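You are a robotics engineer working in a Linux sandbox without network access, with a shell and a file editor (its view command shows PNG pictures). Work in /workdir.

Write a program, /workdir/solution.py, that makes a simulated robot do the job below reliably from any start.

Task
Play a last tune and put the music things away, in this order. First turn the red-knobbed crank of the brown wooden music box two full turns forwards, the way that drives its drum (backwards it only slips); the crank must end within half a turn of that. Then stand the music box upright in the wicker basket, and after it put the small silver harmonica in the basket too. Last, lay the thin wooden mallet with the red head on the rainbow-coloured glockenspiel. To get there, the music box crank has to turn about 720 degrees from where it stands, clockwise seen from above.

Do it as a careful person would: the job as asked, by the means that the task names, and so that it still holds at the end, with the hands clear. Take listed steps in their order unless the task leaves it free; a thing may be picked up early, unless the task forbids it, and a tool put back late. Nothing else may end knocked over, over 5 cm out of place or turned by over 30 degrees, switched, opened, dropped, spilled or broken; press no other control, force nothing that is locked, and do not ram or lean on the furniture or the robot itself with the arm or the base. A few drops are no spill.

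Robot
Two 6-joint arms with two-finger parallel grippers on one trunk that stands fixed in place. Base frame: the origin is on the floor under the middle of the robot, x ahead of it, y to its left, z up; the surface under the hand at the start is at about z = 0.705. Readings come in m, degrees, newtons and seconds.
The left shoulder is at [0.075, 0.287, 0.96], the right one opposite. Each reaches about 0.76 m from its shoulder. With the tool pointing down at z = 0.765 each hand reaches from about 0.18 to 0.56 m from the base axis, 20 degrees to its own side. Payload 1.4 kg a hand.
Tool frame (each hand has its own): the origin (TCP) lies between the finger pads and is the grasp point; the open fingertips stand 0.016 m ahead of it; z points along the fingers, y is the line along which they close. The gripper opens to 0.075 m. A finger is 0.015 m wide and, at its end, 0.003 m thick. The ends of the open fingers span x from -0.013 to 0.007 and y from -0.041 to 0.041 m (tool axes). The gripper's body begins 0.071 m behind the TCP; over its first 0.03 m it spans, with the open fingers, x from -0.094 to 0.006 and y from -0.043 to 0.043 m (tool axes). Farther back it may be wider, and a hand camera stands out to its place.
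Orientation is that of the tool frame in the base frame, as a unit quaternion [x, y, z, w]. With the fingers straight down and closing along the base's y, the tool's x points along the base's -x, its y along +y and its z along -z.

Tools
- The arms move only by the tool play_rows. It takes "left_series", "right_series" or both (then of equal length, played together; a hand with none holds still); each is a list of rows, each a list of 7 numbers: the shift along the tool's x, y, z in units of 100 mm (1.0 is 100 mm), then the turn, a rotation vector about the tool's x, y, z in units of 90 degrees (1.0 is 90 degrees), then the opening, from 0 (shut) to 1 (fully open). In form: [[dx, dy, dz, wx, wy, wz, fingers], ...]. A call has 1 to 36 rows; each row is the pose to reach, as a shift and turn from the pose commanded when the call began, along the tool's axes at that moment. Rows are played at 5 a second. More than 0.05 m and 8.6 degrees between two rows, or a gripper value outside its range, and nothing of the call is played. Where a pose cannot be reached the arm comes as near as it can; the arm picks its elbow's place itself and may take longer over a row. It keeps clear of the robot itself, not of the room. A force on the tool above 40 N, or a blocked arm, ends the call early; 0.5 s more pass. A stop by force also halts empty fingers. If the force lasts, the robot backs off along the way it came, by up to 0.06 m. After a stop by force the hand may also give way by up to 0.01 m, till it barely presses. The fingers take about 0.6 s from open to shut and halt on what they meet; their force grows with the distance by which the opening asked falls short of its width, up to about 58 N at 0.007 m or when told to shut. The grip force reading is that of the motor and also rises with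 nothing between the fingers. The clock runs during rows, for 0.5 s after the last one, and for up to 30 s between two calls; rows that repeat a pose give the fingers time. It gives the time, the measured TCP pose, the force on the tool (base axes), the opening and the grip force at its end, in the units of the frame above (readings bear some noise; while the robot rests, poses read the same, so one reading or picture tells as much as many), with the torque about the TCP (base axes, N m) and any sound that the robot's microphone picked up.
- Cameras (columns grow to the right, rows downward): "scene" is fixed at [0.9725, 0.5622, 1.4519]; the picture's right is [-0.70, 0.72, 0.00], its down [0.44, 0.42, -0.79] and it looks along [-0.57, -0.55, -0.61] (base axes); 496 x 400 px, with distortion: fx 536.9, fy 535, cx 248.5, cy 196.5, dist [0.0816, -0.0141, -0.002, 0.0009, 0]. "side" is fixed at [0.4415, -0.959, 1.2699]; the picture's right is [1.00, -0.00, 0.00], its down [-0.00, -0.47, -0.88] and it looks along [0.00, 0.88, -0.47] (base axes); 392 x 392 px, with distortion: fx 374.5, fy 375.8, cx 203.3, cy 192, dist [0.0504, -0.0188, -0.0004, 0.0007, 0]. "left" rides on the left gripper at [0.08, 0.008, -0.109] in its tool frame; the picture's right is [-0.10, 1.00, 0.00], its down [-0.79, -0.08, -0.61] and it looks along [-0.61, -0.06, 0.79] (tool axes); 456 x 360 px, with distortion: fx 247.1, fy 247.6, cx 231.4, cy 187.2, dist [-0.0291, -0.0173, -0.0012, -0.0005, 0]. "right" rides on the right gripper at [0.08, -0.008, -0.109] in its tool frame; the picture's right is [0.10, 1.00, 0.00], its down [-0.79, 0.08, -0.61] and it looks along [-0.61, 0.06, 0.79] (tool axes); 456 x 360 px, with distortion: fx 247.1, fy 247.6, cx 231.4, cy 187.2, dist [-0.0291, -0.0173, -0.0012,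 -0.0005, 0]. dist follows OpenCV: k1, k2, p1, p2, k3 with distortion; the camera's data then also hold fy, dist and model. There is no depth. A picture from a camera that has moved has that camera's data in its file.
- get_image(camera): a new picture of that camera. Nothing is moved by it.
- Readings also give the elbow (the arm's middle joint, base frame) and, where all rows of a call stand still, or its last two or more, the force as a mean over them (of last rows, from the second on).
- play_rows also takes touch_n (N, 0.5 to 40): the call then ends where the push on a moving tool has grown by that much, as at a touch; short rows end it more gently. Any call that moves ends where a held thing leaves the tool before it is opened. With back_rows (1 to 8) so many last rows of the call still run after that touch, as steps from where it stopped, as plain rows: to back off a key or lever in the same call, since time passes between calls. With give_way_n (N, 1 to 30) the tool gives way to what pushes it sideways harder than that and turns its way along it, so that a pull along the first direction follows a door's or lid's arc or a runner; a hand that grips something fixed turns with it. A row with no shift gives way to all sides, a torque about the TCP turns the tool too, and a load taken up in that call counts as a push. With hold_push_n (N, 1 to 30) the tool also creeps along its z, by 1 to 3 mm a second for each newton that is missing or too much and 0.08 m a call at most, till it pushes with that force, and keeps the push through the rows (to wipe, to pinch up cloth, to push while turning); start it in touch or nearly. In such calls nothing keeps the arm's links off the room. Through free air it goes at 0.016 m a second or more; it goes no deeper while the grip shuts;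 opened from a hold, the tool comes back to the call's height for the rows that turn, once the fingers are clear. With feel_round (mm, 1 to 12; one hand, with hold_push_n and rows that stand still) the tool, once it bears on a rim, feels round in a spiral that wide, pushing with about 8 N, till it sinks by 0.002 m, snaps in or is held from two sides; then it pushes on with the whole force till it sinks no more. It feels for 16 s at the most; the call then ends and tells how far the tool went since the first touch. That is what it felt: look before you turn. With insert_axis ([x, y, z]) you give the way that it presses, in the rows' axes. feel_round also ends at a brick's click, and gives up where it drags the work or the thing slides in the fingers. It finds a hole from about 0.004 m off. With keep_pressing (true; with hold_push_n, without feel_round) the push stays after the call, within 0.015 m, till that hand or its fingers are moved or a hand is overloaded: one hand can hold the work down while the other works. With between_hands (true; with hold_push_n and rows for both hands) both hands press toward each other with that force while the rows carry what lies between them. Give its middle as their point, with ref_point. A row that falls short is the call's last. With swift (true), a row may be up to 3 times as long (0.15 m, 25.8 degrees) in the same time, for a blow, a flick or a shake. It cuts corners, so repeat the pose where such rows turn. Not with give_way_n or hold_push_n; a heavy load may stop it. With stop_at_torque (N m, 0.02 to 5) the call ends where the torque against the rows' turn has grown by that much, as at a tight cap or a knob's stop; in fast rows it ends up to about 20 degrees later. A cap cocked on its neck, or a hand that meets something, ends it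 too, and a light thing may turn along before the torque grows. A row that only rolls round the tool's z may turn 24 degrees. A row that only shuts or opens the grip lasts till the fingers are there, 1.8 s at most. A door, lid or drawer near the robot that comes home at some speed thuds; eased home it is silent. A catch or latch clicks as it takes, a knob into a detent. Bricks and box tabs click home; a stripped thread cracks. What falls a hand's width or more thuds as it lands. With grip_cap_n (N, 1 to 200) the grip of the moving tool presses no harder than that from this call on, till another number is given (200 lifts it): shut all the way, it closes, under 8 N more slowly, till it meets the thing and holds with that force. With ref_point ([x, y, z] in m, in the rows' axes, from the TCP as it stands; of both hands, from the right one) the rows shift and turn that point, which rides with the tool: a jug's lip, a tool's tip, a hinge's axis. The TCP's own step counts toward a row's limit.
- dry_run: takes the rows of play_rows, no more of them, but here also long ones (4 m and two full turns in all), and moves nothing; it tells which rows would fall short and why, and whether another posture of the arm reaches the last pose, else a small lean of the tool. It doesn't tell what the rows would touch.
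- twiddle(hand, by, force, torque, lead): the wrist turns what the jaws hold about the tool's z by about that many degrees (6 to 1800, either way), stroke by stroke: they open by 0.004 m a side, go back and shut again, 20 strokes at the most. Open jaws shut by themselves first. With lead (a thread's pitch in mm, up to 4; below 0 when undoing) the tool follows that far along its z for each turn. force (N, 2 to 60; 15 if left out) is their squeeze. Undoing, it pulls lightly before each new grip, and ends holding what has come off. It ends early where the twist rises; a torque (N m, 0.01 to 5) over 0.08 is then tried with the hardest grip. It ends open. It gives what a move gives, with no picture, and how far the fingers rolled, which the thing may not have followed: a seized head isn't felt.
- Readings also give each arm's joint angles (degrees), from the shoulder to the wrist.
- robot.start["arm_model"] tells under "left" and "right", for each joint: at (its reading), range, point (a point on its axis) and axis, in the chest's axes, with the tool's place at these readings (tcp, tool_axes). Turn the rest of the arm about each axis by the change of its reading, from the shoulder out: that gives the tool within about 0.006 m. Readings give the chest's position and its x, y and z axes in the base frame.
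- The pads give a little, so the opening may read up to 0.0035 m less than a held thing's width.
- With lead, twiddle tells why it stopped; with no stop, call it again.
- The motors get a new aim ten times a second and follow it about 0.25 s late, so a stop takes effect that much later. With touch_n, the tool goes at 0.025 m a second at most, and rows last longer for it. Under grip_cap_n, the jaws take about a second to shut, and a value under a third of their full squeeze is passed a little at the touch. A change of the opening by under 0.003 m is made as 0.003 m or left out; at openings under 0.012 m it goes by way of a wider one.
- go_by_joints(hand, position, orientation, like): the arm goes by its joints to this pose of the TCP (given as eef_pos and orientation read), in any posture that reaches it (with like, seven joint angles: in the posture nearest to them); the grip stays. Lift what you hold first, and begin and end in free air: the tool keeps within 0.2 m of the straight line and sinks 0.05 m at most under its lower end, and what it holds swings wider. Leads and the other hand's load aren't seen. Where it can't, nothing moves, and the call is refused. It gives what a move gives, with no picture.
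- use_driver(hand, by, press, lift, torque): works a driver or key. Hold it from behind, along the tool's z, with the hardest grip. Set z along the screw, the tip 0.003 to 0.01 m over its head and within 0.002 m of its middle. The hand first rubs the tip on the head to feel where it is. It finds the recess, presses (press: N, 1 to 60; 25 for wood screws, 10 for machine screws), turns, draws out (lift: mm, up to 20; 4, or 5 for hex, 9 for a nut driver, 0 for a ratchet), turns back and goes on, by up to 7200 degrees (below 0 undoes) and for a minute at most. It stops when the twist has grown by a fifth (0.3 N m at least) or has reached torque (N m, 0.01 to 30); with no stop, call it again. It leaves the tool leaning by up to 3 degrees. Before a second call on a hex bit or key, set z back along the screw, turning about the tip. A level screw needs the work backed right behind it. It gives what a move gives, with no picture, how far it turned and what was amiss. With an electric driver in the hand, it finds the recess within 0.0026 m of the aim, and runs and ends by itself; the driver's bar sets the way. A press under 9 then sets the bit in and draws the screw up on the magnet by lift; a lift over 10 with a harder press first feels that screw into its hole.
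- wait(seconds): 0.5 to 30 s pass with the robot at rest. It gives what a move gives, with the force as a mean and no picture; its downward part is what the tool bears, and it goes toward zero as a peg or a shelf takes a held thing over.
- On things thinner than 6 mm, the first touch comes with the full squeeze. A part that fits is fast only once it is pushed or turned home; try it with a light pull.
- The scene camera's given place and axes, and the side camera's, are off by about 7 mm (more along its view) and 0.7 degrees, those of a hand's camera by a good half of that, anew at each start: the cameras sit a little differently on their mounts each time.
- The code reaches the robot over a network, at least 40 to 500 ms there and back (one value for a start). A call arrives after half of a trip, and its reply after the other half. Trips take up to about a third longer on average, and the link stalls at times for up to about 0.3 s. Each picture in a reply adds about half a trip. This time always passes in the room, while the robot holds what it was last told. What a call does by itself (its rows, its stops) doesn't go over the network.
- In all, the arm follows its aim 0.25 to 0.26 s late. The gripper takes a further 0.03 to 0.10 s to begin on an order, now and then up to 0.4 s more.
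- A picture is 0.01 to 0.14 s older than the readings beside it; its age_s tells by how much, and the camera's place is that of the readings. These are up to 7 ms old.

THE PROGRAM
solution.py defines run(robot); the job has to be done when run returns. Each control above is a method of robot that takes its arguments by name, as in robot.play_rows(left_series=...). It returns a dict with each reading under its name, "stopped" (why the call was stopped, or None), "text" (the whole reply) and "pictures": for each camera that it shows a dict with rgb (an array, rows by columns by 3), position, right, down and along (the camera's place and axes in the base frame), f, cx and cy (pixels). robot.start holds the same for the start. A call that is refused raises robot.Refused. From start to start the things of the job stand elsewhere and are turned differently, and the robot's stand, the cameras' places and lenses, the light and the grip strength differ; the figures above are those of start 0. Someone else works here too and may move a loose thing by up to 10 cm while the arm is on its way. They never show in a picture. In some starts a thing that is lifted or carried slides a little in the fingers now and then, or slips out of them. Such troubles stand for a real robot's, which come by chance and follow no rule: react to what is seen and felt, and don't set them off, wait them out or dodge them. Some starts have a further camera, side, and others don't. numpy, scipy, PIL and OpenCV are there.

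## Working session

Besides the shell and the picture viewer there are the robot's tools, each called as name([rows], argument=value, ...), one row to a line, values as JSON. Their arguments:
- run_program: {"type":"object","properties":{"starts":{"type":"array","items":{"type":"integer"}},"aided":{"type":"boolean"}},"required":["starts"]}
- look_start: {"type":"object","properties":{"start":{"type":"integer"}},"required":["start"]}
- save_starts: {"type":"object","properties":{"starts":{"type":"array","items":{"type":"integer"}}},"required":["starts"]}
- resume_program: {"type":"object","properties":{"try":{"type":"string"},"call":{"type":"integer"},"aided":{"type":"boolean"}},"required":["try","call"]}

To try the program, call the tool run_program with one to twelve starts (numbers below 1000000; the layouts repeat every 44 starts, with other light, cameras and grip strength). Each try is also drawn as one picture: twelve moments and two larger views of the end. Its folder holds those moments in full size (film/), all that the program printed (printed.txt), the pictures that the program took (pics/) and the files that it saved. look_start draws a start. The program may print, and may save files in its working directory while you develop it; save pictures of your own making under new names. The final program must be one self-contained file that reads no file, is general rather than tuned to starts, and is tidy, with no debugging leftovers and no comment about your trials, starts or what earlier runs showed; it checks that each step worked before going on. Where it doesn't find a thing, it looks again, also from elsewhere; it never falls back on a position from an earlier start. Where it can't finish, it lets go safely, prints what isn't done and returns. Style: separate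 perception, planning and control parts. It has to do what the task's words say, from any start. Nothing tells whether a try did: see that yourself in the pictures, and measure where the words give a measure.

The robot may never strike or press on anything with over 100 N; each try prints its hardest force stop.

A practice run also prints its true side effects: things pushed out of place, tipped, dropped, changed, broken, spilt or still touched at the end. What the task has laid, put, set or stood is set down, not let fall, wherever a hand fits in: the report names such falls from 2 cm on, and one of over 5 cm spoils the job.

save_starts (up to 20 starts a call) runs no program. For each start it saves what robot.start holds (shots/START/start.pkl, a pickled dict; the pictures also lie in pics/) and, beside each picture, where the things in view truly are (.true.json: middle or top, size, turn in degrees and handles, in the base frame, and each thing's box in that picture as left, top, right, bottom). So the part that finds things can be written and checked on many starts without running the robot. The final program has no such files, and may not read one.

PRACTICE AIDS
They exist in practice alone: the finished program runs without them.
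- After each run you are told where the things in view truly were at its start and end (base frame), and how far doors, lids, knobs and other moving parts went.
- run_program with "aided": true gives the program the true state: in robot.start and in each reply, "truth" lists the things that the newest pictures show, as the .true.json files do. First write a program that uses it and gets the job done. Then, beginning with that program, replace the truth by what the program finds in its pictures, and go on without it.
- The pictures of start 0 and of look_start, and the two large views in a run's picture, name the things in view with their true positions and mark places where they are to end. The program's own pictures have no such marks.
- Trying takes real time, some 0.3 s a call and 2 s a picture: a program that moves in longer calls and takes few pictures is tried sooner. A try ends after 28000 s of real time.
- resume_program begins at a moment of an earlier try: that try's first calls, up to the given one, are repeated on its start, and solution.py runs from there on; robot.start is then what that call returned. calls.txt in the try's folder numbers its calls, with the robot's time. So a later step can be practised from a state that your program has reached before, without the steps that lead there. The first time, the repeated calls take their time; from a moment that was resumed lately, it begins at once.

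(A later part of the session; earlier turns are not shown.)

```bash
cd /workdir/dev; cat src/47_world.py src/50_reach.py
```

```text
def lying(place, yaw):
    """The uncertainty of a thing that lies level."""
    return np.array([place, place, 0.0007, 0.3 * DEG, 0.3 * DEG, yaw * DEG])


def within(frame, half, points):
    """Whether points lie over a rectangle about a frame's origin."""
    return (np.abs(carry(inverse(frame), points)[..., :2]) < half).all(-1)


class World:
    """What the pictures and readings tell about the arms and the things."""
    HELD = np.array([0.003, 0.003, 0.003, 3 * DEG, 3 * DEG, 3 * DEG])
    NEUTRAL, ENOUGH, SURE = 0.4, 0.12, 0.68
    AREA, CELL = np.array([(0.14, 1.0), (-0.72, 0.72)]), 0.01
    CELLS = vector(np.arange(0.1, 1.1, CELL)[:, None], np.arange(-0.7, 0.8, CELL), TABLE)

    def __init__(self, start):
        self.arms = {side: Arm(model, start["chest position"]) for side, model in start["arm_model"].items()}
        self.cameras = list(start["pictures"])
        self.belief = Belief(self.arms, self.cameras)
        self.patterns = {shape: Pattern(shape) for shape in (*SHAPES.values(), UPENDED, MIRRORING)}
        self.table_colours = {camera: [] for camera in self.cameras}
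        self.widths, self.crank, self.footprints = {}, None, []
        self.seen_well, self.tumbled, self.ruled_out = set(), set(), {name: [] for name in SHAPES}
        self.seen_bare = np.zeros(self.CELLS.shape[:2])
        self.random = np.random.default_rng(0)
        self.feel(start)

    def feel(self, readings):
        for side, arm in self.arms.items():
            axes = Rotation.from_quat(readings[f"{side}_orientation"]).as_matrix().T
            self.belief.move(side, arm.solve(from_axes(axes, readings[f"{side}_eef_pos"])))
            self.widths[side] = readings[f"{side}_gripper_width"]

    def joints(self, side):
        return self.belief.joints[side] + self.belief.error(side)

    def tool(self, side):
        return self.belief.tool(side)

    def frame(self, name):
        return self.belief.thing(name)

    def vagueness(self, name, view):
        """How uncertain a thing's place is against a camera."""
        return np.sqrt(np.trace(self.belief.expect(view, name)[1][:3, :3]))

    def held_by(self, side):
        return next((name for name, holder in self.belief.holders.items() if holder == side), None)

    def resting(self):
        """The frames of all known things that no hand holds."""
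        return {name: self.frame(name) for name, holder in self.belief.holders.items() if holder is None}

    def support(self, name, place):
        """What a thing at this place lies on: its name (None for the table) and its height."""
        things = self.resting()
        if name != BASKET and BASKET in things and within(things[BASKET], BASKET_INSIDE, [place])[0]:
            return BASKET, TABLE + BASKET_FLOOR
        if name == MALLET and GLOCKENSPIEL in things and within(things[GLOCKENSPIEL], (0.1, 0.055), [place])[0]:
            return GLOCKENSPIEL, TABLE + BAR_TOP
        return None, TABLE

    def on_host(self, name):
        return name in self.resting() and self.support(name, self.frame(name)[:3, 3])[0] == HOSTS[name]

    def on_table(self, points):
        """Whether points lie over the part of the table that things have been seen to rest on and between."""
        places = self.footprints + [frame[:2, 3] for frame in self.resting().values()]
        hull = cv2.convexHull(np.vstack(places).astype(np.float32))[:, 0]
        outward = unit((np.roll(hull, -1, 0) - hull)[:, ::-1] * [1, -1])
        return (points[..., :2] @ outward.T < (hull * outward).sum(1) + 0.01).all(-1)

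    def bare(self, points):
        """Whether some picture has shown nothing but table top under these points."""
        cells = np.round((points[..., :2] - self.CELLS[0, 0, :2]) / self.CELL).astype(int)
        cells = cells.clip(0, np.array(self.seen_bare.shape) - 1)
        return self.seen_bare[cells[..., 0], cells[..., 1]] > 0.5

    def laid(self, name, frame):
        return level(*frame[:2, 3], self.support(name, frame[:3, 3])[1], yaw_of(frame))

    def take(self, name, side, grip):
        """Attach a thing to a hand. The jaws centre it and line it up, but leave it where it is along their faces."""
        off = to_twist(inverse(self.tool(side)) @ self.frame(name) @ grip) * [1, 0, 1, 0, 1, 0]
        self.belief.anchor(name, from_twist(off) @ inverse(grip), self.HELD, side)

    def leave(self, name, dropped=False):
        self.belief.anchor(name, self.laid(name, self.frame(name)), lying(0.03, 20) if dropped else lying(0.006, 6))
        if dropped:
            self.tumbled.add(name)

    def slide(self, frames):
        for name, frame in frames.items():
            if not np.allclose(frame, self.frame(name)):
                self.belief.anchor(name, frame, lying(0.008, 4))

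    def rule_out(self, name):
        """Note that a close look has not shown a thing in its place, so that no view from afar puts it there again."""
        if name in self.belief.anchors:
            self.ruled_out[name].append(self.frame(name))

    def develop(self, camera, picture):
        """A view of a picture in which the robot's own parts are left out."""
        view = View(camera, picture)
        colours = self.table_colours[camera]
        if view.table is not None:
            colours.append(view.table)
        view.table = np.median(colours, 0) if colours else typical("table")
        if camera in self.arms and self.widths[camera] > 0.95 * FULL_OPENING:
            self._fit_fingers(view)
        eye = inverse(self.belief.camera(view))
        for side in self.arms:
            view = view.without(eye, self._arm_solids(side, side == camera), 3)
        bare = sample(view.likeness("table") * view.free, view.project(eye, self.CELLS), cv2.BORDER_CONSTANT)
        self.seen_bare = np.maximum(self.seen_bare, ndimage.uniform_filter(bare, 3))
        return view

    def _fit_fingers(self, view):
        tips = copy.copy(view)
        tips.free = view.free * (np.arange(len(view.free)) < 0.755 * len(view.free))[:, None]
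        frame, doubt = self.belief.expect(view, view.camera)
        fit = fit_outline(tips, finger_shape(self.widths[view.camera]), frame, frame, doubt, (16, 11, 7, 5, 3, 3, 3))
        if fit and fit.quality > 0.7:
            self.belief.absorb(view, view.camera, fit)

    def _arm_solids(self, side, hand_only):
        solids = [corners for _, corners in finger_shape(self.widths[side]).parts]
        solids.append(block((-0.094, 0.006), 0.05 * BOTH, (-0.058, -0.101)))
        if hand_only:
            return [carry(self.tool(side), corners) for corners in solids]
        solids.append(block((-0.09, 0.1), 0.025 * BOTH, (-0.09, -0.135)))
        ball = 0.045 * lathe([(-0.9, 0.5), (0, 1), (0.9, 0.5)], 8)
        bones = np.vstack([self.arms[side].skeleton(self.joints(side)), carry(self.tool(side), [[-0.044, 0, -0.1]])])
        return ([carry(self.tool(side), corners) for corners in solids]
                + [np.vstack([ball + first, ball + second]) for first, second in zip(bones, bones[1:])])

    def _unobstructed(self, view, name):
        """The view without those parts of other things that could stand in front of this one."""
        base = self.frame(name)[2, 3] if name in self.belief.anchors else TABLE
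        height = base + 0.6 * SHAPES[name].corners[:, 2].max()
        solids = [carry(self.frame(other), slab_points([piece])) for other in self.belief.anchors if other != name
                  for piece in SLABS[other]]
        solids = [np.maximum(corners, [-np.inf, -np.inf, height]) for corners in solids
                  if corners[:, 2].max() > height + 0.01]
        return view.without(inverse(self.belief.camera(view)), solids, 1)

    def _match(self, belief, view, name, fresh):
        """Lay a thing over a view near where a belief expects it, and correct the belief by that.
        Returns how well it matches, from 0 to 1, and how much this view counts. A fresh find has to
        match by both its colours and its outline; elsewhere the outline counts most."""
        shape, pattern = belief.shapes[name], self.patterns[belief.shapes[name]]
        expected, doubt = belief.expect(view, name)
        frame = expected
        refuted = any(apart(place, belief.thing(name))[0] < 0.04 for place in self.ruled_out[name])
        if pattern.shown(view, frame) < 0.2 or refuted and view.camera not in self.arms:
            return 0.0, 0.0
        for scale in () if fresh else (1.3, 0.4):
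            draws = self.random.normal(size=(250, 6)) * np.linspace(0, scale, 250)[:, None] ** 0.5
            frames = frame @ from_twist(draws @ np.linalg.cholesky(doubt).T)
            offsets = to_twist(inverse(expected) @ frames)
            surprises = (offsets @ np.linalg.inv(doubt) * offsets).sum(1)
            frame = frames[np.argmax(pattern.score(view, frames) - 0.006 * surprises)]
        inside = belief.holders[name] is None and self.support(name, belief.thing(name)[:3, 3])[0] == BASKET
        ground = shape.border or ("wicker" if inside else "table")
        fit = fit_outline(view, shape, frame, expected, doubt, (11, 7, 5, 3, 3), ground)
        shown = pattern.shown(view, fit.frame) if fit else 0
        if shown < 0.2:
            return 0.0, 0.0
        offset = to_twist(inverse(expected) @ fit.frame)
        surprise = max(offset @ np.linalg.solve(doubt, offset) - 16, 0)
        score = max(pattern.score(view, fit.frame) / shown, 0)
        match = np.sqrt(score * fit.quality) if fresh else 0.3 * score + 0.7 * fit.quality
        match *= np.exp(-surprise / 40)
        if match > self.NEUTRAL + 0.05 and fit.quality > 0.45:
            belief.absorb(view, name, fit)
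        return match, min(shown, fit.share) * min(1, fit.count / 80) ** 0.5

    def _weigh(self, belief, views, name, found=None):
        """The evidence of all views for a belief about a thing, and how much they count in all."""
        matches, weights = np.transpose([self._match(belief, view, name, view is found)
                                         for view in sorted(views, key=lambda view: view is not found)])
        return weights @ (matches - self.NEUTRAL), weights.sum()

    def _looks(self, name):
        """The shapes in which a thing may show."""
        others = [MIRRORING] + [UPENDED] * (name in self.tumbled) if name == HARMONICA else []
        return [SHAPES[name]] + others

    def _track(self, name, views):
        """The best belief about a thing near its known place, with its evidence and the views' weight."""
        trials = [self.belief.fork({name: shape}) for shape in self._looks(name) if self._possible(name, shape, self.frame(name))]
        for trial in trials:
            trial.loosen(name, self.HELD if trial.holders[name] else lying(0.001, 0.6))
        return max([(trial, *self._weigh(trial, views, name)) for trial in trials], key=lambda result: result[1])

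    def _search(self, name, views, radii):
        """Beliefs about a thing wherever a view seems to show it, each with its evidence.
        It is sought within each of these distances from its known place; None stands for the whole table."""
        for view, shape, radius in itertools.product(views, self._looks(name), radii):
            area = self.AREA if radius is None else self.frame(name)[:2, 3:] + radius * BOTH
            for frame in self.patterns[shape].search(view, self.belief.camera(view), area, 2):
                if self._possible(name, shape, frame) and self._vacant(name, frame):
                    trial = self.belief.fork({name: shape})
                    trial.anchor(name, self.laid(name, frame), lying(0.04, 8))
                    yield trial, self._weigh(trial, views, name, view)[0]

    def locate(self, name, views, lost=False):
        """Bring a thing's frame up to date, searching the views if it seems to be elsewhere.
        Returns whether it was seen."""
        views = [self._unobstructed(view, name) for view in views]
        known, held = name in self.belief.anchors, self.belief.holders.get(name)
        best, evidence, weight = self._track(name, views) if known else (None, 0.0, 0.0)
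        doubtful = evidence < (self.SURE - self.NEUTRAL) * weight if weight > 0.25 else lost or not known
        if doubtful and not held:
            bar = max(evidence + 0.1, 1.5 * self.ENOUGH) if known else self.ENOUGH
            radii = [0.17] * known + [None] * bool(lost or name not in self.seen_well)
            for trial, support in self._search(name, views, radii):
                if support > bar:
                    best, evidence, bar = trial, support, support
        if evidence > 0:
            self._adopt(best, name)
        if evidence > 3 * self.ENOUGH and not held:
            self.seen_well.add(name)
            self.footprints.append(carry(self.frame(name), slab_points(SLABS[name]))[:, :2])
        return evidence > self.ENOUGH / 2

    def _adopt(self, belief, name):
        """Take over a belief. A thing that looks the same both ways round keeps the way it had."""
        two_way = name in (BASKET, HARMONICA) and name in self.belief.anchors
        if two_way and apart(self.frame(name), belief.thing(name))[1] > np.pi / 2:
            belief.anchor(name, belief.thing(name) @ turn(Z, np.pi), lying(0.004, 2))
        self.belief = belief

    def _possible(self, name, shape, frame):
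        basket = self.resting().get(BASKET)
        return shape is not MIRRORING or basket is not None and within(basket, BASKET_OUTSIDE + 0.12, [frame[:3, 3]])[0]

    def _vacant(self, name, frame):
        """A thing cannot lie in the middle of another one, unless that is meant to take it."""
        others = [(place, 0.7 * np.abs(SHAPES[other].corners).max(0)[:2]) for other, place in self.resting().items()
                  if other not in (name, HOSTS.get(name))]
        return name == BASKET or not any(within(place, half, [frame[:3, 3]])[0] for place, half in others)

    def read_crank(self, views, middle):
        """Find the crank's angle, within half a turn of the given one, as that at which its knob looks red."""
        cranks = middle + np.arange(-180, 180, 2) * DEG
        knobs = shift(knob_place(cranks))
        core = lathe([(-0.008, 0.004), (0, 0.005), (0.007, 0.004)], 6)
        scores, weights = np.zeros((2, len(cranks)))
        for view in views:
            eye = inverse(self.belief.camera(view))
            others = [carry(frame, corners) for name, frame in self.resting().items()
                      for colour, corners in SHAPES[name].parts if colour == "red"]
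            frame = eye @ self.frame(BOX)
            aside = unit(np.cross(inverse(frame)[:3, 3] - CRANK_AXLE, Z))
            flanks = BOTH[:, None, None] * 1.9 * KNOB_RADIUS * aside + vector(0, 0, [-0.006, 0, 0.006])
            redness = view.likeness("red") * view.free
            dimmed = redness * (0.6 + 0.4 * view.without(eye, others, 2).free)
            inner, outer = (view.project(frame @ knobs, points) for points in (core, flanks.reshape(-1, 3)))
            weight = np.mean(view.focus) / np.linalg.norm(frame[:3, 3])
            scores += weight * sample(dimmed, inner, cv2.BORDER_CONSTANT).mean(1)
            scores -= weight * 0.7 * sample(redness, outer).mean(1)
            weights += weight * (0.3 + 0.7 * sample(view.free, inner, cv2.BORDER_CONSTANT).mean(1))
        scores = ndimage.gaussian_filter1d(scores / weights, 2, mode="wrap")
        if scores.max() < 0.3:
            return False
        offsets = wrap(cranks - cranks[scores.argmax()])
        peak = np.clip(scores - 0.6 * scores.max(), 0, None) * (np.abs(offsets) < 25 * DEG)
        self.crank = cranks[scores.argmax()] + np.average(offsets, weights=peak)
        return True
# ======================================================================================
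# Planning: how the hand gets somewhere
# ======================================================================================

CRUISE = TABLE + BASKET_HEIGHT + 0.035
LEAST_BEND, MOST_LEAN = 33 * DEG, 60 * DEG


def heights(frames, points):
    return frames[..., 2, :3] @ points.T + frames[..., 2, 3:]


@dataclass
class Body:
    """A hand with its load, in the tool frame: balls on its surface, and the points on which it would stand."""
    balls: np.ndarray
    feet: np.ndarray
    load: np.ndarray = None

    @staticmethod
    def empty(opening):
        return Body(hand_balls(opening), finger_tips(opening))

    @staticmethod
    def holding(name, load, opening):
        points = carry(load, slab_points(SLABS[name][:1 if name == BOX else None], 0.04))
        return Body(np.vstack([hand_balls(opening), as_balls(points)]),
                    np.vstack([finger_tips(opening), carry(load, slab_points(SLABS[name]))]), load)

    def lowest(self, tools):
        return (heights(tools, self.balls[:, :3]) - self.balls[:, 3]).min(-1)


def clearance(tools, balls, obstacles, far=0.04):
    """The smallest gap between the balls and the cuboids for each tool frame, counted up to a limit."""
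    flat = tools.reshape(-1, 4, 4)
    points, radii = np.c_[balls[:, :3], np.ones(len(balls))].T.astype(np.float32), balls[:, 3].astype(np.float32)
    places = (flat[:, :3].reshape(-1, 4).astype(np.float32) @ points).reshape(len(flat), 3, len(balls))
    low, high = (places - radii).min(2) - far, (places + radii).max(2) + far
    gaps = np.full(len(flat), far)
    for frame, half in obstacles:
        extent = np.abs(frame[:3, :3]) @ half
        near = ((low < frame[:3, 3] + extent) & (high > frame[:3, 3] - extent)).all(1)
        if near.any():
            local = (inverse(frame) @ flat[near]).astype(np.float32)
            square = sum(np.maximum(np.abs(local[:, k] @ points) - np.float32(half[k]), 0) ** 2 for k in range(3))
            gaps[near] = np.minimum(gaps[near], (np.sqrt(square) - radii).min(1))
    return gaps.reshape(tools.shape[:-2])


def gap_cost(gap):
    cost = np.clip((0.032 - gap) / 0.014, 0, None) ** 2 + np.clip((0.01 - gap) / 0.0015, 0, None)
    return np.where(gap > 0.002, cost, np.inf)


def pivoted(frames, point, axis, angle):
    return shift(point) @ turn(axis, angle) @ shift(-point) @ frames


class Reach:
    """Postures and paths of one arm, in true joint angles."""

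    def __init__(self, world, side):
        self.world, self.side, self.arm = world, side, world.arms[side]
        self.variety, self.random = 0, np.random.default_rng(0)

    def varied(self, costs):
        """Costs with some chance added, so that a choice that keeps failing gives way to another."""
        return costs + self.variety * self.random.random(len(costs))

    def limits(self):
        error = self.world.belief.error(self.side)
        return self.arm.low + error, self.arm.high + error

    def overstretched(self, joints):
        """Whether the elbow is too straight, or the forearm's end bent down too far."""
        low, high = self.limits()
        return (joints[..., 2] < low[2] + LEAST_BEND) | (joints[..., 3] > high[3] - 5 * DEG)

    def margin(self, joints):
        """How far the joints are from the limits that leaning does not relieve; negative if out of reach."""
        low, high = self.limits()
        high[3] = np.inf
        return np.where(self.overstretched(joints), -1, np.minimum(joints - low, high - joints).min(-1))

    def stance(self, tools, feet, most=MOST_LEAN):
        """Lean tool frames outward just as far as the arm needs to reach them, with the feet staying in
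        their place and at their height. Returns the frames and the leans, infinite where more is needed."""
        flat = tools.reshape(-1, 4, 4).copy()
        leans = np.where(self.overstretched(self.arm.solve(flat)), np.inf, 0)

        def leaning(frames, angle):
            middle = carry(frames, [feet.mean(0)])[:, 0]
            leaned = pivoted(frames, middle, np.cross(unit((middle - self.arm.points[0]) * [1, 1, 0]), Z), angle)
            leaned[:, 2, 3] += heights(frames, feet).min(1) - heights(leaned, feet).min(1)
            return leaned

        short = np.flatnonzero(leans)
        short = short[~self.overstretched(self.arm.solve(leaning(flat[short], most)))]
        if len(short):
            leans[short] = most
            for step in most / 2 ** np.arange(1, np.log2(most / DEG) + 1):
                leans[short] -= step * ~self.overstretched(self.arm.solve(leaning(flat[short], leans[short] - step)))
            flat[short] = leaning(flat[short], leans[short])
        return flat.reshape(tools.shape), leans.reshape(tools.shape[:-2])

    def column(self, tools, body, shares, most=MOST_LEAN):
        """Frames straight above the given ones, at these shares of the way up to cruising height."""
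        rise = np.maximum(CRUISE - body.lowest(tools), 0)[..., None] * shares
        return self.stance(shift(rise[..., None] * Z) @ tools[..., None, :, :], body.feet, most)

    def rate(self, tools, body, obstacles, lean_limits, keep=None):
        """What it costs to come down to each tool frame from above, or infinity, given the easy and the greatest
        lean at the bottom. The way down is only checked for so many of the best."""
        costs = np.zeros(len(tools))
        bottom, way_down = ([0.0], lean_limits, None), ([0.25, 0.5, 0.75, 1.0], (35 * DEG, MOST_LEAN), keep)
        for shares, (easy, most), count in (bottom, way_down):
            order = np.argsort(costs)[:count]
            order, total = order[np.isfinite(costs[order])], np.full(len(tools), np.inf)
            frames, leans = self.column(tools[order], body, np.array(shares), most)
            margin, lean = self.margin(self.arm.solve(frames)).min(1), leans.max(1) / easy
            fine = margin > 3 * DEG
            gap = np.minimum(clearance(frames[fine], body.balls, obstacles),
                             clearance(shift(self.arm.motor(frames[fine])), MOTOR_BALL, obstacles)).min(1)
            cost = lean[fine] ** 2 + np.clip(1 - margin[fine] / (12 * DEG), 0, 1) ** 2 + gap_cost(gap)
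            total[order[fine]] = np.maximum(costs[order[fine]], cost)
            costs = total
        return self.varied(costs)

    def along(self, tools, body):
        """Joint angles for a row of tool frames."""
        return self.arm.solve(self.stance(tools, body.feet)[0])

    def above(self, tool, body):
        return self.arm.solve(self.column(tool, body, np.ones(1))[0][0])

    def transit(self, goal, body):
        """A path to the given joint angles that stays at cruising height and keeps the load upright."""
        share = np.linspace(0, 1, 25)[1:-1]
        tools = self.arm.pose(self.world.joints(self.side) * (1 - share[:, None]) + goal * share[:, None])
        if body.load is not None:
            up = (tools @ body.load)[:, :3, 2]
            tools = pivoted(tools, tools[:, :3, 3], unit(np.cross(up, Z)), np.arccos(up[:, 2].clip(-1, 1)))
        tools[:, 2, 3] += np.maximum(CRUISE - body.lowest(tools), 0)
        arches = shift(np.multiply.outer(np.outer([0, 0.03, 0.06, 0.1], np.sqrt(np.sin(np.pi * share))), Z)) @ tools
        arches = self.stance(arches, body.feet)[0]
        best = np.argmax(clearance(arches, body.balls, TRUNK, 0.03).sum(1).round(3))
        return np.vstack([self.arm.solve(arches[best]), goal])

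    def parked(self):
        side = np.sign(self.arm.points[0, 1])
        return self.arm.solve(shift([0.2, 0.56 * side, 1.0]) @ downward(60 * DEG * side))

    def vantage(self, point, distance):
        """Joint angles from which the hand's camera has a point well in view, at about this distance."""
        away = point - self.arm.points[0]
        bearing = np.arctan2(away[1], away[0])
        radius, height, tilt = grid(np.arange(0.22, 0.56, 0.02), np.arange(0.9, 1.15, 0.03),
                                    np.arange(-20, 61, 5) * DEG)
        tools = level(*self.arm.points[0, :2], 0, bearing) @ shift(vector(radius, 0, height)) @ downward(0, tilt)
        joints, body = self.arm.solve(tools), Body.empty(FULL_OPENING)
        ray = carry(inverse(tools), [point])[:, 0] - [0.08, 0, -0.109]
        cost = ((np.arctan2(-ray[:, 0], ray[:, 2]) / DEG - 20) / 8) ** 2 + (tilt / (40 * DEG)) ** 2
        cost += ((np.linalg.norm(ray, axis=1) - distance) / 0.05) ** 2
        fine = (self.margin(joints) > 5 * DEG) & (body.lowest(tools) > CRUISE)
        fine &= clearance(tools, body.balls, TRUNK) > 0.03
        return joints[np.argmin(np.where(fine, self.varied(cost), np.inf))]
```

```bash
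cd /workdir/dev; cat src/55_plans.py src/60_control.py
```

```text
# ======================================================================================
# Planning: where to take hold of things, where to set them down, and how to turn the crank
# ======================================================================================

@dataclass(frozen=True, eq=False)
class Grip:
    """The tool's frame in a thing's frame, the width that it holds and the opening with which it comes."""
    frame: np.ndarray
    width: float
    opening: float
    cost: float = 0.0


def box_grips():
    """The wooden case is wider than the jaws, so the box is held by its gear housing."""
    grips = [Grip(shift([0.026, 0.011, 0.074]) @ downward(0, tilt * DEG), 0.0295, 0.052, cost)
             for tilt, cost in ((10, 0), (25, 0.1), (38, 0.3), (48, 0.7))]
    return grips + [Grip(shift([0.028, 0.011, 0.076]) @ downward(np.pi, 8 * DEG), 0.0295, 0.052, 0.4)]


def rod_grips(middle, offsets, width, opening, gap):
    """Grips across a long thing, with the fingertips this far above the table. Its middle is best,
    since from there it neither swings in the fingers nor tumbles if it should fall."""
    grips = []
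    for offset, tilt, yaw in zip(*grid(offsets, np.radians([0, 15, 30, -12, -24]), [0, np.pi])):
        frame = downward(yaw, tilt)
        place = shift([middle + offset, 0, gap - carry(frame, finger_tips(0))[:, 2].min()])
        grips.append(Grip(place @ frame, width, opening, np.sqrt(abs(offset) / 0.03) + (tilt / (45 * DEG)) ** 2))
    return sorted(grips, key=lambda grip: grip.cost)


def rim_grips():
    frames = []
    for quarter, along, flip in zip(*grid(range(4), np.linspace(-1, 1, 9), BOTH)):
        depth, length = np.roll(BASKET_INSIDE, quarter)
        frames.append(turn(Z, quarter * np.pi / 2) @ shift([depth + 0.018, along * (length - 0.025), 0.118])
                      @ downward(flip * np.pi / 2))
    return [Grip(frame, 0.018, 0.056) for frame in frames]


GRIPS = {BOX: box_grips(), BASKET: rim_grips(),
         HARMONICA: rod_grips(0, [0, -0.02, 0.02, -0.036, 0.036], 0.0245, 0.054, 0.003),
         MALLET: rod_grips(0.035, [0, -0.025, 0.015], 0.007, 0.04, 0.0)}
# The harmonica can also be pushed sideways, with the front edges of the open fingers.
PUSHES = [Grip(downward(yaw) @ shift([-0.0195, aside, -0.0225]), 0.05, 0.05, abs(aside) / 0.04)
          for yaw in np.pi / 2 * BOTH for aside in (0, -0.012, 0.012)]
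# Light things line up with the jaws, so the hand may come at them a little askew, at a cost.
SKEWS = [(np.eye(4), 0.0),
         *((turn(axis, sign * angle * DEG), 1.0) for axis, angle in ((X, 15), (Z, 20)) for sign in BOTH)]
# By how much the hand may lean away from a grip to reach it: with ease, and at the most.
PICK_LEAN = {BOX: np.radians([9, 24]), HARMONICA: np.radians([9, 22]), MALLET: np.radians([15, 34]),
             BASKET: np.radians([14, 32])}
PLACE_LEAN = {BOX: np.radians([8, 18]), HARMONICA: np.radians([16, 34]), MALLET: np.radians([24, 50])}
LET_GO = 0.016
BASKET_LEEWAY = 0.035


@dataclass
class Way:
    """A hand and a grip, the frame in which it comes (in the thing's frame), and where the thing goes."""
    cost: float
    side: str
    grip: Grip
    approach: np.ndarray = None
    goal: np.ndarray = None


def cheapest(ways):
    return min((way for way in ways if way and np.isfinite(way.cost)), key=lambda way: way.cost, default=None)


def obstacles_of(things, *ignored):
    return TRUNK + [(frame @ piece, half) for name, frame in things.items() if name not in ignored
                    for piece, half in SLABS[name]]


def with_basket_moved(things, offset):
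    return {name: shift(offset) @ frame if within(things[BASKET], BASKET_INSIDE, [frame[:3, 3]])[0] else frame
            for name, frame in things.items()}


def goals(name, host):
    """Frames in which a thing is in the basket or on the glockenspiel, and what speaks against each."""
    if name == MALLET:
        y, yaw, flip = grid([0, -0.008, 0.008, -0.016, 0.016], np.radians([0, -12, 12]), [0, np.pi])
        return host @ level(-0.018 * np.cos(flip), y, BAR_TOP, yaw + flip), (y / 0.012) ** 2 + (yaw / (20 * DEG)) ** 2
    x, y, yaw = grid(np.arange(-0.12, 0.121, 0.015), np.arange(-0.064, 0.065, 0.016), np.arange(0, 360, 15) * DEG)
    frames = np.random.default_rng(0).permutation(level(x, y, BASKET_FLOOR, yaw))
    frames = frames[within(np.eye(4), BASKET_INSIDE - 0.008, carry(frames, slab_points(SLABS[name][:1]))).all(1)]
    return host @ frames, np.zeros(len(frames))


class Mover:
    """Plans how things are moved, by rating many grips and places. `things` maps names to frames."""
    STAGING_COST, PUSH_COST, NO_ROOM_COST = 2.5, 2.5, 12.0

    def __init__(self, world, reach):
        self.world, self.reach = world, reach
        self.shunned = collections.Counter()  # extra costs for grips, and for deliveries, that have not worked

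    def grips(self, name):
        """The grips of a thing; of the box, those in whose way the knob does not stand."""
        def unblocked(grip):
            x, y, _ = carry(inverse(grip.frame), [knob_place(self.world.crank)])[0]
            return x > 0.02 or abs(y) + KNOB_RADIUS < grip.opening / 2 or abs(y) > grip.opening / 2 + 0.024

        return [grip for grip in GRIPS[name] if name != BOX or unblocked(grip)]

    def pick_costs(self, name, side, opening, tools, things):
        return self.reach[side].rate(tools, Body.empty(opening), obstacles_of(things, name), PICK_LEAN[name])

    def place_costs(self, name, side, grip, frames, things, keep=None):
        body = Body.holding(name, inverse(grip.frame), grip.width + LET_GO)
        obstacles = obstacles_of(things, name, *[GLOCKENSPIEL] * (name == MALLET))
        return self.reach[side].rate(frames @ grip.frame, body, obstacles, PLACE_LEAN[name], keep)

    def picks(self, name, things):
        """All ways to take hold of a thing where it is, the best first."""
        options = []
        for grip in self.grips(name):
            for skew, cost in SKEWS if name in (HARMONICA, MALLET) else SKEWS[:1]:
                approach = shift(grip.frame[:3, 3]) @ skew @ shift(-grip.frame[:3, 3]) @ grip.frame
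                tips = finger_tips(grip.opening)
                approach[2, 3] += carry(grip.frame, tips)[:, 2].min() - carry(approach, tips)[:, 2].min()
                options.append((grip, approach, grip.cost + cost))
        ways = []
        for side in self.reach:
            for opening in sorted({grip.opening for grip, _, _ in options}):
                alike = [option for option in options if option[0].opening == opening]
                costs = self.pick_costs(name, side, opening, things[name] @ [option[1] for option in alike], things)
                ways += [Way(cost + extra + self.shunned[side, grip], side, grip, approach)
                         for cost, (grip, approach, extra) in zip(costs, alike) if np.isfinite(cost)]
        return sorted(ways, key=lambda way: way.cost)

    def least_pick_cost(self, name, things):
        return min([way.cost for way in self.picks(name, things)[:1]] + [self.NO_ROOM_COST])

    def room_for_harmonica(self, things):
        """A function that tells what it will cost to add the harmonica with the box in a given frame,
        and the least that this can be."""
        things = {name: frame for name, frame in things.items() if name != BOX}
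        frames, options = goals(HARMONICA, things[BASKET])[0], []
        plain = [grip for grip in GRIPS[HARMONICA]
                 if grip.frame[0, 3] == 0 and grip.frame[0, 2] >= 0 and grip.frame[1, 1] > 0]
        for side, grip in itertools.product(self.reach, plain):
            costs = grip.cost + self.place_costs(HARMONICA, side, grip, frames, things, 200)
            body = Body.holding(HARMONICA, inverse(grip.frame), grip.width + LET_GO)
            fine = np.flatnonzero(costs < 6)[:50]
            if len(fine):
                tools = self.reach[side].column(frames[fine] @ grip.frame, body, np.array([0, 0.3]))[0]
                options.append((costs[fine], tools, body))

        def cost_with(box):
            solids = [(box @ piece, half) for piece, half in SLABS[BOX]]
            return min([np.maximum(costs, gap_cost(clearance(tools, body.balls, solids).min(1))).min()
                        for costs, tools, body in options] + [self.NO_ROOM_COST])

        return cost_with, min([costs.min() for costs, _, _ in options] + [self.NO_ROOM_COST])

    def finisher(self, name, things, gap=0.0):
        """A function that gives the best way for a hand and a grip to set a thing on its host, or None.
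        The thing may be let go at a small gap above it."""
        frames, against = goals(name, shift(gap * Z) @ things[HOSTS[name]])
        room, least = self.room_for_harmonica(things) if name == BOX else (lambda frame: 0, 0)
        room_at = functools.cache(lambda i: room(frames[i]))

        @functools.cache
        def finish(side, grip, near=None):
            costs = against + self.place_costs(name, side, grip, frames, things, 250)
            if near:
                distance, angle = apart(frames @ grip.frame, self.world.tool(side))
                costs += 2 * distance + 0.3 * angle
            best = Way(np.inf, side, grip)
            for i in np.argsort(costs)[:100]:
                if not costs[i] + least < best.cost - 0.1:
                    break
                best = cheapest([best, Way(costs[i] + room_at(i), side, grip, goal=frames[i])])
            return cheapest([best])

        return finish

    def finishes(self, name, finish):
        """The ways to set a thing on its host with its plainest grips, the best first."""
        ways = [finish(side, grip) for side in self.reach for grip in self.grips(name)[:14]]
        return sorted(filter(None, ways), key=lambda way: way.cost + way.grip.cost)

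    def spots(self, name, things):
        """Frames in which a thing would stand free on the table."""
        random = np.random.default_rng(0)
        x, y = random.uniform((0.25, -0.45), (0.56, 0.45), (8000, 2)).T
        frames = level(x, y, TABLE, random.uniform(0, 2 * np.pi, len(x)))
        outline = slab_points(SLABS[name][:1 if name == BOX else None], 0.04)
        places = carry(frames, outline)
        free = self.world.on_table(places) & (self.world.bare(places) | within(things[name], 0.12, places))
        frames = frames[free.all(1) & ~within(things[BASKET], BASKET_OUTSIDE, frames[:, :3, 3])]
        return frames[clearance(frames, as_balls(outline), obstacles_of(things, name)) > 0.015][:400]

    def staging(self, name, things, picks, finishes, further=None):
        """The best way to move a thing to a spot on the table from which it can be taken to its host.
        `further` gives the costs of other work that is to be done there."""
        spots = self.spots(name, things)
        onward = np.full(len(spots), 30.0 if further else np.inf)
        for way in finishes[:6]:
            again = self.pick_costs(name, way.side, way.grip.opening, spots @ way.grip.frame, things)
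            onward = np.minimum(onward, way.cost + way.grip.cost + again)
        onward += self.STAGING_COST + (further(spots) if further else 0)
        ways = []
        for pick in picks[:6] if len(spots) else ():
            costs = pick.cost + onward + self.place_costs(name, pick.side, pick.grip, spots, things)
            ways.append(Way(costs.min(), pick.side, pick.grip, pick.approach, spots[costs.argmin()]))
        return cheapest(ways)

    def transfer(self, name, things):
        """The best next move of a thing: to its host, or to a spot from which it can be taken there."""
        picks, finish, best = self.picks(name, things), self.finisher(name, things), None
        for pick in picks[:40]:
            if best and pick.cost > best.cost - 0.2:
                break
            way = finish(pick.side, pick.grip)
            best = cheapest([best, way and Way(pick.cost + way.cost, pick.side, pick.grip, pick.approach, way.goal)])
        if picks and not (best and best.cost < picks[0].cost + self.STAGING_COST):
            best = cheapest([best, self.staging(name, things, picks, self.finishes(name, finish))])
        return best

    def push(self, name, things):
        """A push that brings a hemmed-in harmonica to where it is much easier to take, or None."""
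        best, least = None, self.least_pick_cost(name, things) if name == HARMONICA else 0
        outline = slab_points(SLABS[name], 0.02)
        for side, grip in itertools.product(self.reach, PUSHES) if least > self.PUSH_COST else ():
            approach = grip.frame @ shift(-0.014 * X)
            frames = things[name] @ shift(np.outer(np.arange(9) * 0.03, grip.frame[:3, 0]))
            tools = np.vstack([things[name] @ approach[None], frames[1:] @ grip.frame])
            core = carry(frames, 0.7 * outline)
            free = (self.world.bare(core) | within(things[name], (0.06, 0.04), core)).all(1)
            free &= self.world.on_table(frames[:, :3, 3])
            free &= clearance(frames, as_balls(outline), obstacles_of(things, name)) > 0.005
            costs = np.where(free, self.pick_costs(name, side, grip.opening, tools, things), np.inf)
            costs = np.maximum.accumulate(costs) / 2 + grip.cost + self.PUSH_COST + self.shunned[side, grip]
            for frame, cost in zip(frames[1:], costs[1:]):
                if cost < least:
                    cost += self.least_pick_cost(name, {**things, name: frame})
                    if cost < least - 0.2:
                        best, least = Way(cost, side, grip, approach, frame), cost
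        return best

    def drag(self, things, offset, known_free=False):
        """The best way to slide the basket by its rim, pulling as nearly in line with its middle as can be."""
        basket, moved = things[BASKET], with_basket_moved(things, offset)
        outline = slab_points(SLABS[BASKET], 0.03)
        swept = carry(shift(np.outer([0.5, 1], offset)) @ basket, outline).reshape(-1, 3)
        swept = swept[~within(basket, BASKET_OUTSIDE + 0.012, swept)]
        others = obstacles_of({name: frame for name, frame in things.items() if moved[name] is frame})
        borne = self.world.on_table(carry(moved[BASKET], block(0.06 * BOTH, 0.06 * BOTH, [0]))).all()
        free = known_free or borne and self.world.bare(swept).all()
        if not free or clearance(np.eye(4), as_balls(swept), others) < 0.012:
            return None
        tools = basket @ [grip.frame for grip in GRIPS[BASKET]]
        lever = np.cross(tools[:, :3, 3] - basket[:3, 3], unit(offset))[:, 2]
        ways = []
        for side in self.reach:
            costs = (lever / 0.05) ** 2 + np.maximum(self.pick_costs(BASKET, side, 0.056, tools, things),
                                                     self.pick_costs(BASKET, side, 0.056, shift(offset) @ tools, moved))
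            costs += [self.shunned[side, grip] for grip in GRIPS[BASKET]]
            grip = GRIPS[BASKET][costs.argmin()]
            ways.append(Way(costs.min(), side, grip, grip.frame, moved[BASKET]))
        return cheapest(ways)

    def basket_aid(self, names, things, so_far):
        """A slide of the basket that makes these things much easier to put in, or None. The basket may be
        too far off for the hands, or leave them no room next to a thing."""
        pushes = {name: self.push(name, things) for name in names}

        def pick_cost(state):
            return sum(min(self.least_pick_cost(name, state), push.cost if push else np.inf)
                       for name, push in pushes.items())

        def place_cost(state):
            ways = self.finishes(names[0], self.finisher(names[0], state))
            return ways[0].cost + ways[0].grip.cost if ways else 2 * self.NO_ROOM_COST

        picking, placing = pick_cost(things), place_cost(things) + self.shunned[names[0]]
        basket, options = things[BASKET], []
        to_shoulders = [reach.arm.points[0, :2] - basket[:2, 3] for reach in self.reach.values()]
        nearer = unit(min(to_shoulders, key=np.linalg.norm))
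        for distance, angle in zip(*grid([BASKET_LEEWAY - 0.005, 0.06, 0.085, 0.11], np.arange(0, 360, 22.5) * DEG)):
            offset = distance * turn(Z, yaw_of(basket) + angle)[:3, 0]
            effort = 1.5 + 10 * distance + 1.5 * (np.linalg.norm(so_far + offset) > BASKET_LEEWAY)
            relief = placing * min(offset[:2] @ nearer / 0.07, 1)
            way = self.drag(things, offset) if effort < max(relief, 0) + picking * (picking > 2) else None
            if way:
                cost = effort + 0.5 * way.cost + pick_cost(with_basket_moved(things, offset))
                options.append((cost - relief, cost, offset, way))
        best, least = None, picking + placing
        for _, cost, offset, way in sorted(options, key=lambda option: option[0])[:10]:
            if cost + 0.3 < least:
                cost += place_cost(with_basket_moved(things, offset))
                if cost < least:
                    best, least = way, cost
        return best


@dataclass
class Stroke:
    side: str
    cranks: np.ndarray
    flip: float


class Winder:
    """Plans strokes in which the knob rides between the half open fingers."""
    KNOB_IN_TOOL, OPENING, LAG = np.array([-0.01, 0, 0.003]), 0.0315, 17 * DEG
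    LEAN, STRAINED_LEAN = np.radians([20, 42]), np.radians([20, 55])

    def __init__(self, reach):
        self.reach = reach
        self.body = Body(hand_balls(self.OPENING), self.KNOB_IN_TOOL[None])

    def tools(self, box, cranks, flip):
        return box @ shift(knob_place(cranks)) @ downward(cranks + flip) @ shift(-self.KNOB_IN_TOOL)

    def _costs(self, side, boxes, cranks, flip, things, lean=LEAN):
        tools = self.tools(boxes[:, None], cranks, flip).reshape(-1, 4, 4)
        costs = self.reach[side].rate(tools, self.body, obstacles_of(things, BOX), lean)
        return costs.reshape(len(boxes), len(cranks))

    def turn_costs(self, boxes, things):
        """How hard the worst stretch of a full turn is for a box in each of these frames."""
        cranks = np.arange(0, 360, 30) * DEG
        costs = np.array([self._costs(side, boxes, cranks, flip, things) for side in self.reach for flip in (0, np.pi)])
        return np.maximum(costs, np.roll(costs, 1, -1)).min(0).max(-1)

    def stroke(self, things, crank, goal, last_side, lean=LEAN):
        """The stroke that takes the knob farthest toward a crank angle, or None."""
        span = min(abs(goal - crank) + self.LAG, 220 * DEG)
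        steps = np.linspace(0, span, int(span / (6 * DEG)) + 2)
        cranks, best, most = crank + np.sign(goal - crank) * steps, None, 0
        for side in self.reach:
            for flip in (0, np.pi):
                costs = np.maximum.accumulate(self._costs(side, things[BOX][None], cranks, flip, things, lean)[0])
                gains = (steps - self.LAG) / (1 + 0.2 * costs) * (1 if side == last_side else 0.5)
                if gains.max() > most:
                    best, most = Stroke(side, cranks[:gains.argmax() + 1], flip), gains.max()
        return best
# ======================================================================================
# Control: moves and pictures
# ======================================================================================

class Setback(Exception):
    """A step did not go as planned; it may be tried anew."""


class Obstructed(Setback):
    """Something held the arm up, or hid a thing from its camera."""


class Unfinished(Exception):
    """The job cannot be taken further."""


class Rig:
    """Moves the arms and takes pictures, and passes all that they tell on to the world.

    The soft joints trail their commands. So each command leads by as much as friction holds the joint
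    back, and by as much as the joint gives under the music box (per metre of lever)."""
    FRICTION = np.radians([0.15, 0.7, 0.35, 0.2, 0.2, 0.22])
    GIVE = np.radians([0, 3.3, 3.3, 12, 13, 0])
    ROW_UNITS = np.repeat([10, 2 / np.pi], 3)
    MOST_ROWS = 36

    def __init__(self, robot, world):
        self.robot, self.world = robot, world
        self.aims = {side: self._as_read(side) for side in world.arms}
        self.leads = {side: np.zeros(6) for side in world.arms}
        self.openings = dict.fromkeys(world.arms, 1.0)

    def _as_read(self, side, offset=0):
        return self.world.arms[side].pose(self.world.belief.joints[side] + offset)

    def _support(self, side, joints):
        """What the commands need on top for the joints to bear their load."""
        if self.world.held_by(side) != BOX:
            return np.zeros_like(joints)
        middle = carry(inverse(self.world.tool(side)) @ self.world.frame(BOX), [0.035 * Z])
        nudged = heights(self.world.arms[side].pose(joints[..., None, :] + 1e-4 * np.eye(7, 6, -1)), middle)[..., 0]
        return self.GIVE * (nudged[..., 1:] - nudged[..., :1]) / 1e-4

    def _play(self, side, tools, **options):
        """Command a row of tool frames. Returns whether all were within reach."""
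        twists = to_twist(inverse(self.aims[side]) @ tools)
        rows = [[*(twist * self.ROW_UNITS).tolist(), self.openings[side]] for twist in twists]
        try:
            readings = self.robot.play_rows(**{f"{side}_series": rows}, **options)
        except self.robot.Refused as refusal:
            self.aims[side] = self._as_read(side)
            raise Setback(f"a move was refused: {refusal}") from None
        self.world.feel(readings)
        if readings["stopped"]:
            self.aims[side], self.leads[side] = self._as_read(side), np.zeros(6)
            raise Obstructed(f"the {side} arm was {readings['stopped']}")
        reached = "out of reach" not in readings["text"] and apart(tools[-1], self._as_read(side))[0] < 0.12
        offset = self.leads[side] + self._support(side, self.world.belief.joints[side])
        self.aims[side] = tools[-1] if reached else self._as_read(side, offset)
        return reached

    def follow(self, side, path, stride=0.04, unload=False, extra=0):
        """Go through a row of true joint angles, in steps of about this length. When unloading, the weight of a
        held thing is by and by left to what it stands on."""
        arm, belief = self.world.arms[side], self.world.belief
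        path = np.vstack([belief.joints[side], (path - belief.error(side)).clip(arm.low + DEG, arm.high - DEG)])
        path = resample(path, np.abs(np.diff(path, axis=0)).max(1) / 0.005)
        leads = [self.leads[side]]
        for step in np.diff(path, axis=0):
            leads.append(np.clip(leads[-1] + 3 * step, -self.FRICTION, self.FRICTION))
        self.leads[side] = leads[-1]
        progress = np.linspace(0, 1, len(path))[:, None]
        commands = path + leads + (1 - unload * progress) * self._support(side, path) + progress * extra
        commands = np.vstack([arm.solve(self.aims[side]), commands[1:].clip(arm.low + DEG / 2, arm.high - DEG / 2)])
        distance, angle = apart(arm.pose(commands[:-1]), arm.pose(commands[1:]))
        commands = resample(commands, np.maximum(distance / stride, angle / min(8 * DEG, 5 * stride)))
        tools = arm.pose(np.vstack([commands[1:], commands[-1]]))
        for first in range(0, len(tools), self.MOST_ROWS):
            if not self._play(side, tools[first:first + self.MOST_ROWS]):
                if apart(arm.pose(path[-1]), self._as_read(side))[0] > 0.01:
                    raise Obstructed(f"the {side} arm fell short")
                break

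    def lag(self, side, joints):
        """How far the tool is from the place that these joint angles give it."""
        return apart(self.world.arms[side].pose(joints), self.world.tool(side))[0]

    def settle(self, side, joints, tries=2, leeway=0.003):
        """Take out the lag by leading the commands further and further."""
        extra = 0
        for _ in range(tries):
            if self.lag(side, joints) < leeway:
                break
            self.follow(side, [joints], 0.01, extra=extra)
            extra = np.clip(extra + joints - self.world.joints(side), -10 * DEG, 10 * DEG)

    def aim_fingers(self, side, width):
        """Have the fingers go to a width during the next move."""
        self.openings[side] = min(width / FULL_OPENING, 1.0)

    def fingers(self, side, width, force=200):
        self.aim_fingers(side, width)
        self._play(side, np.array([self.aims[side]] * 3), grip_cap_n=force)
        return self.world.widths[side]

    def views(self, *cameras):
        return [self.world.develop(camera, self.robot.get_image(camera=camera)["pictures"][camera])
                for camera in cameras]


def resample(path, lengths):
    """Points along a path, evenly spaced and at most 1 apart, given the length of each of its pieces."""
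    marks = np.r_[0, np.cumsum(lengths + 1e-9)]
    places = np.linspace(0, marks[-1], int(marks[-1]) + 2)
    return np.stack([np.interp(places, marks, column) for column in path.T], 1)
```

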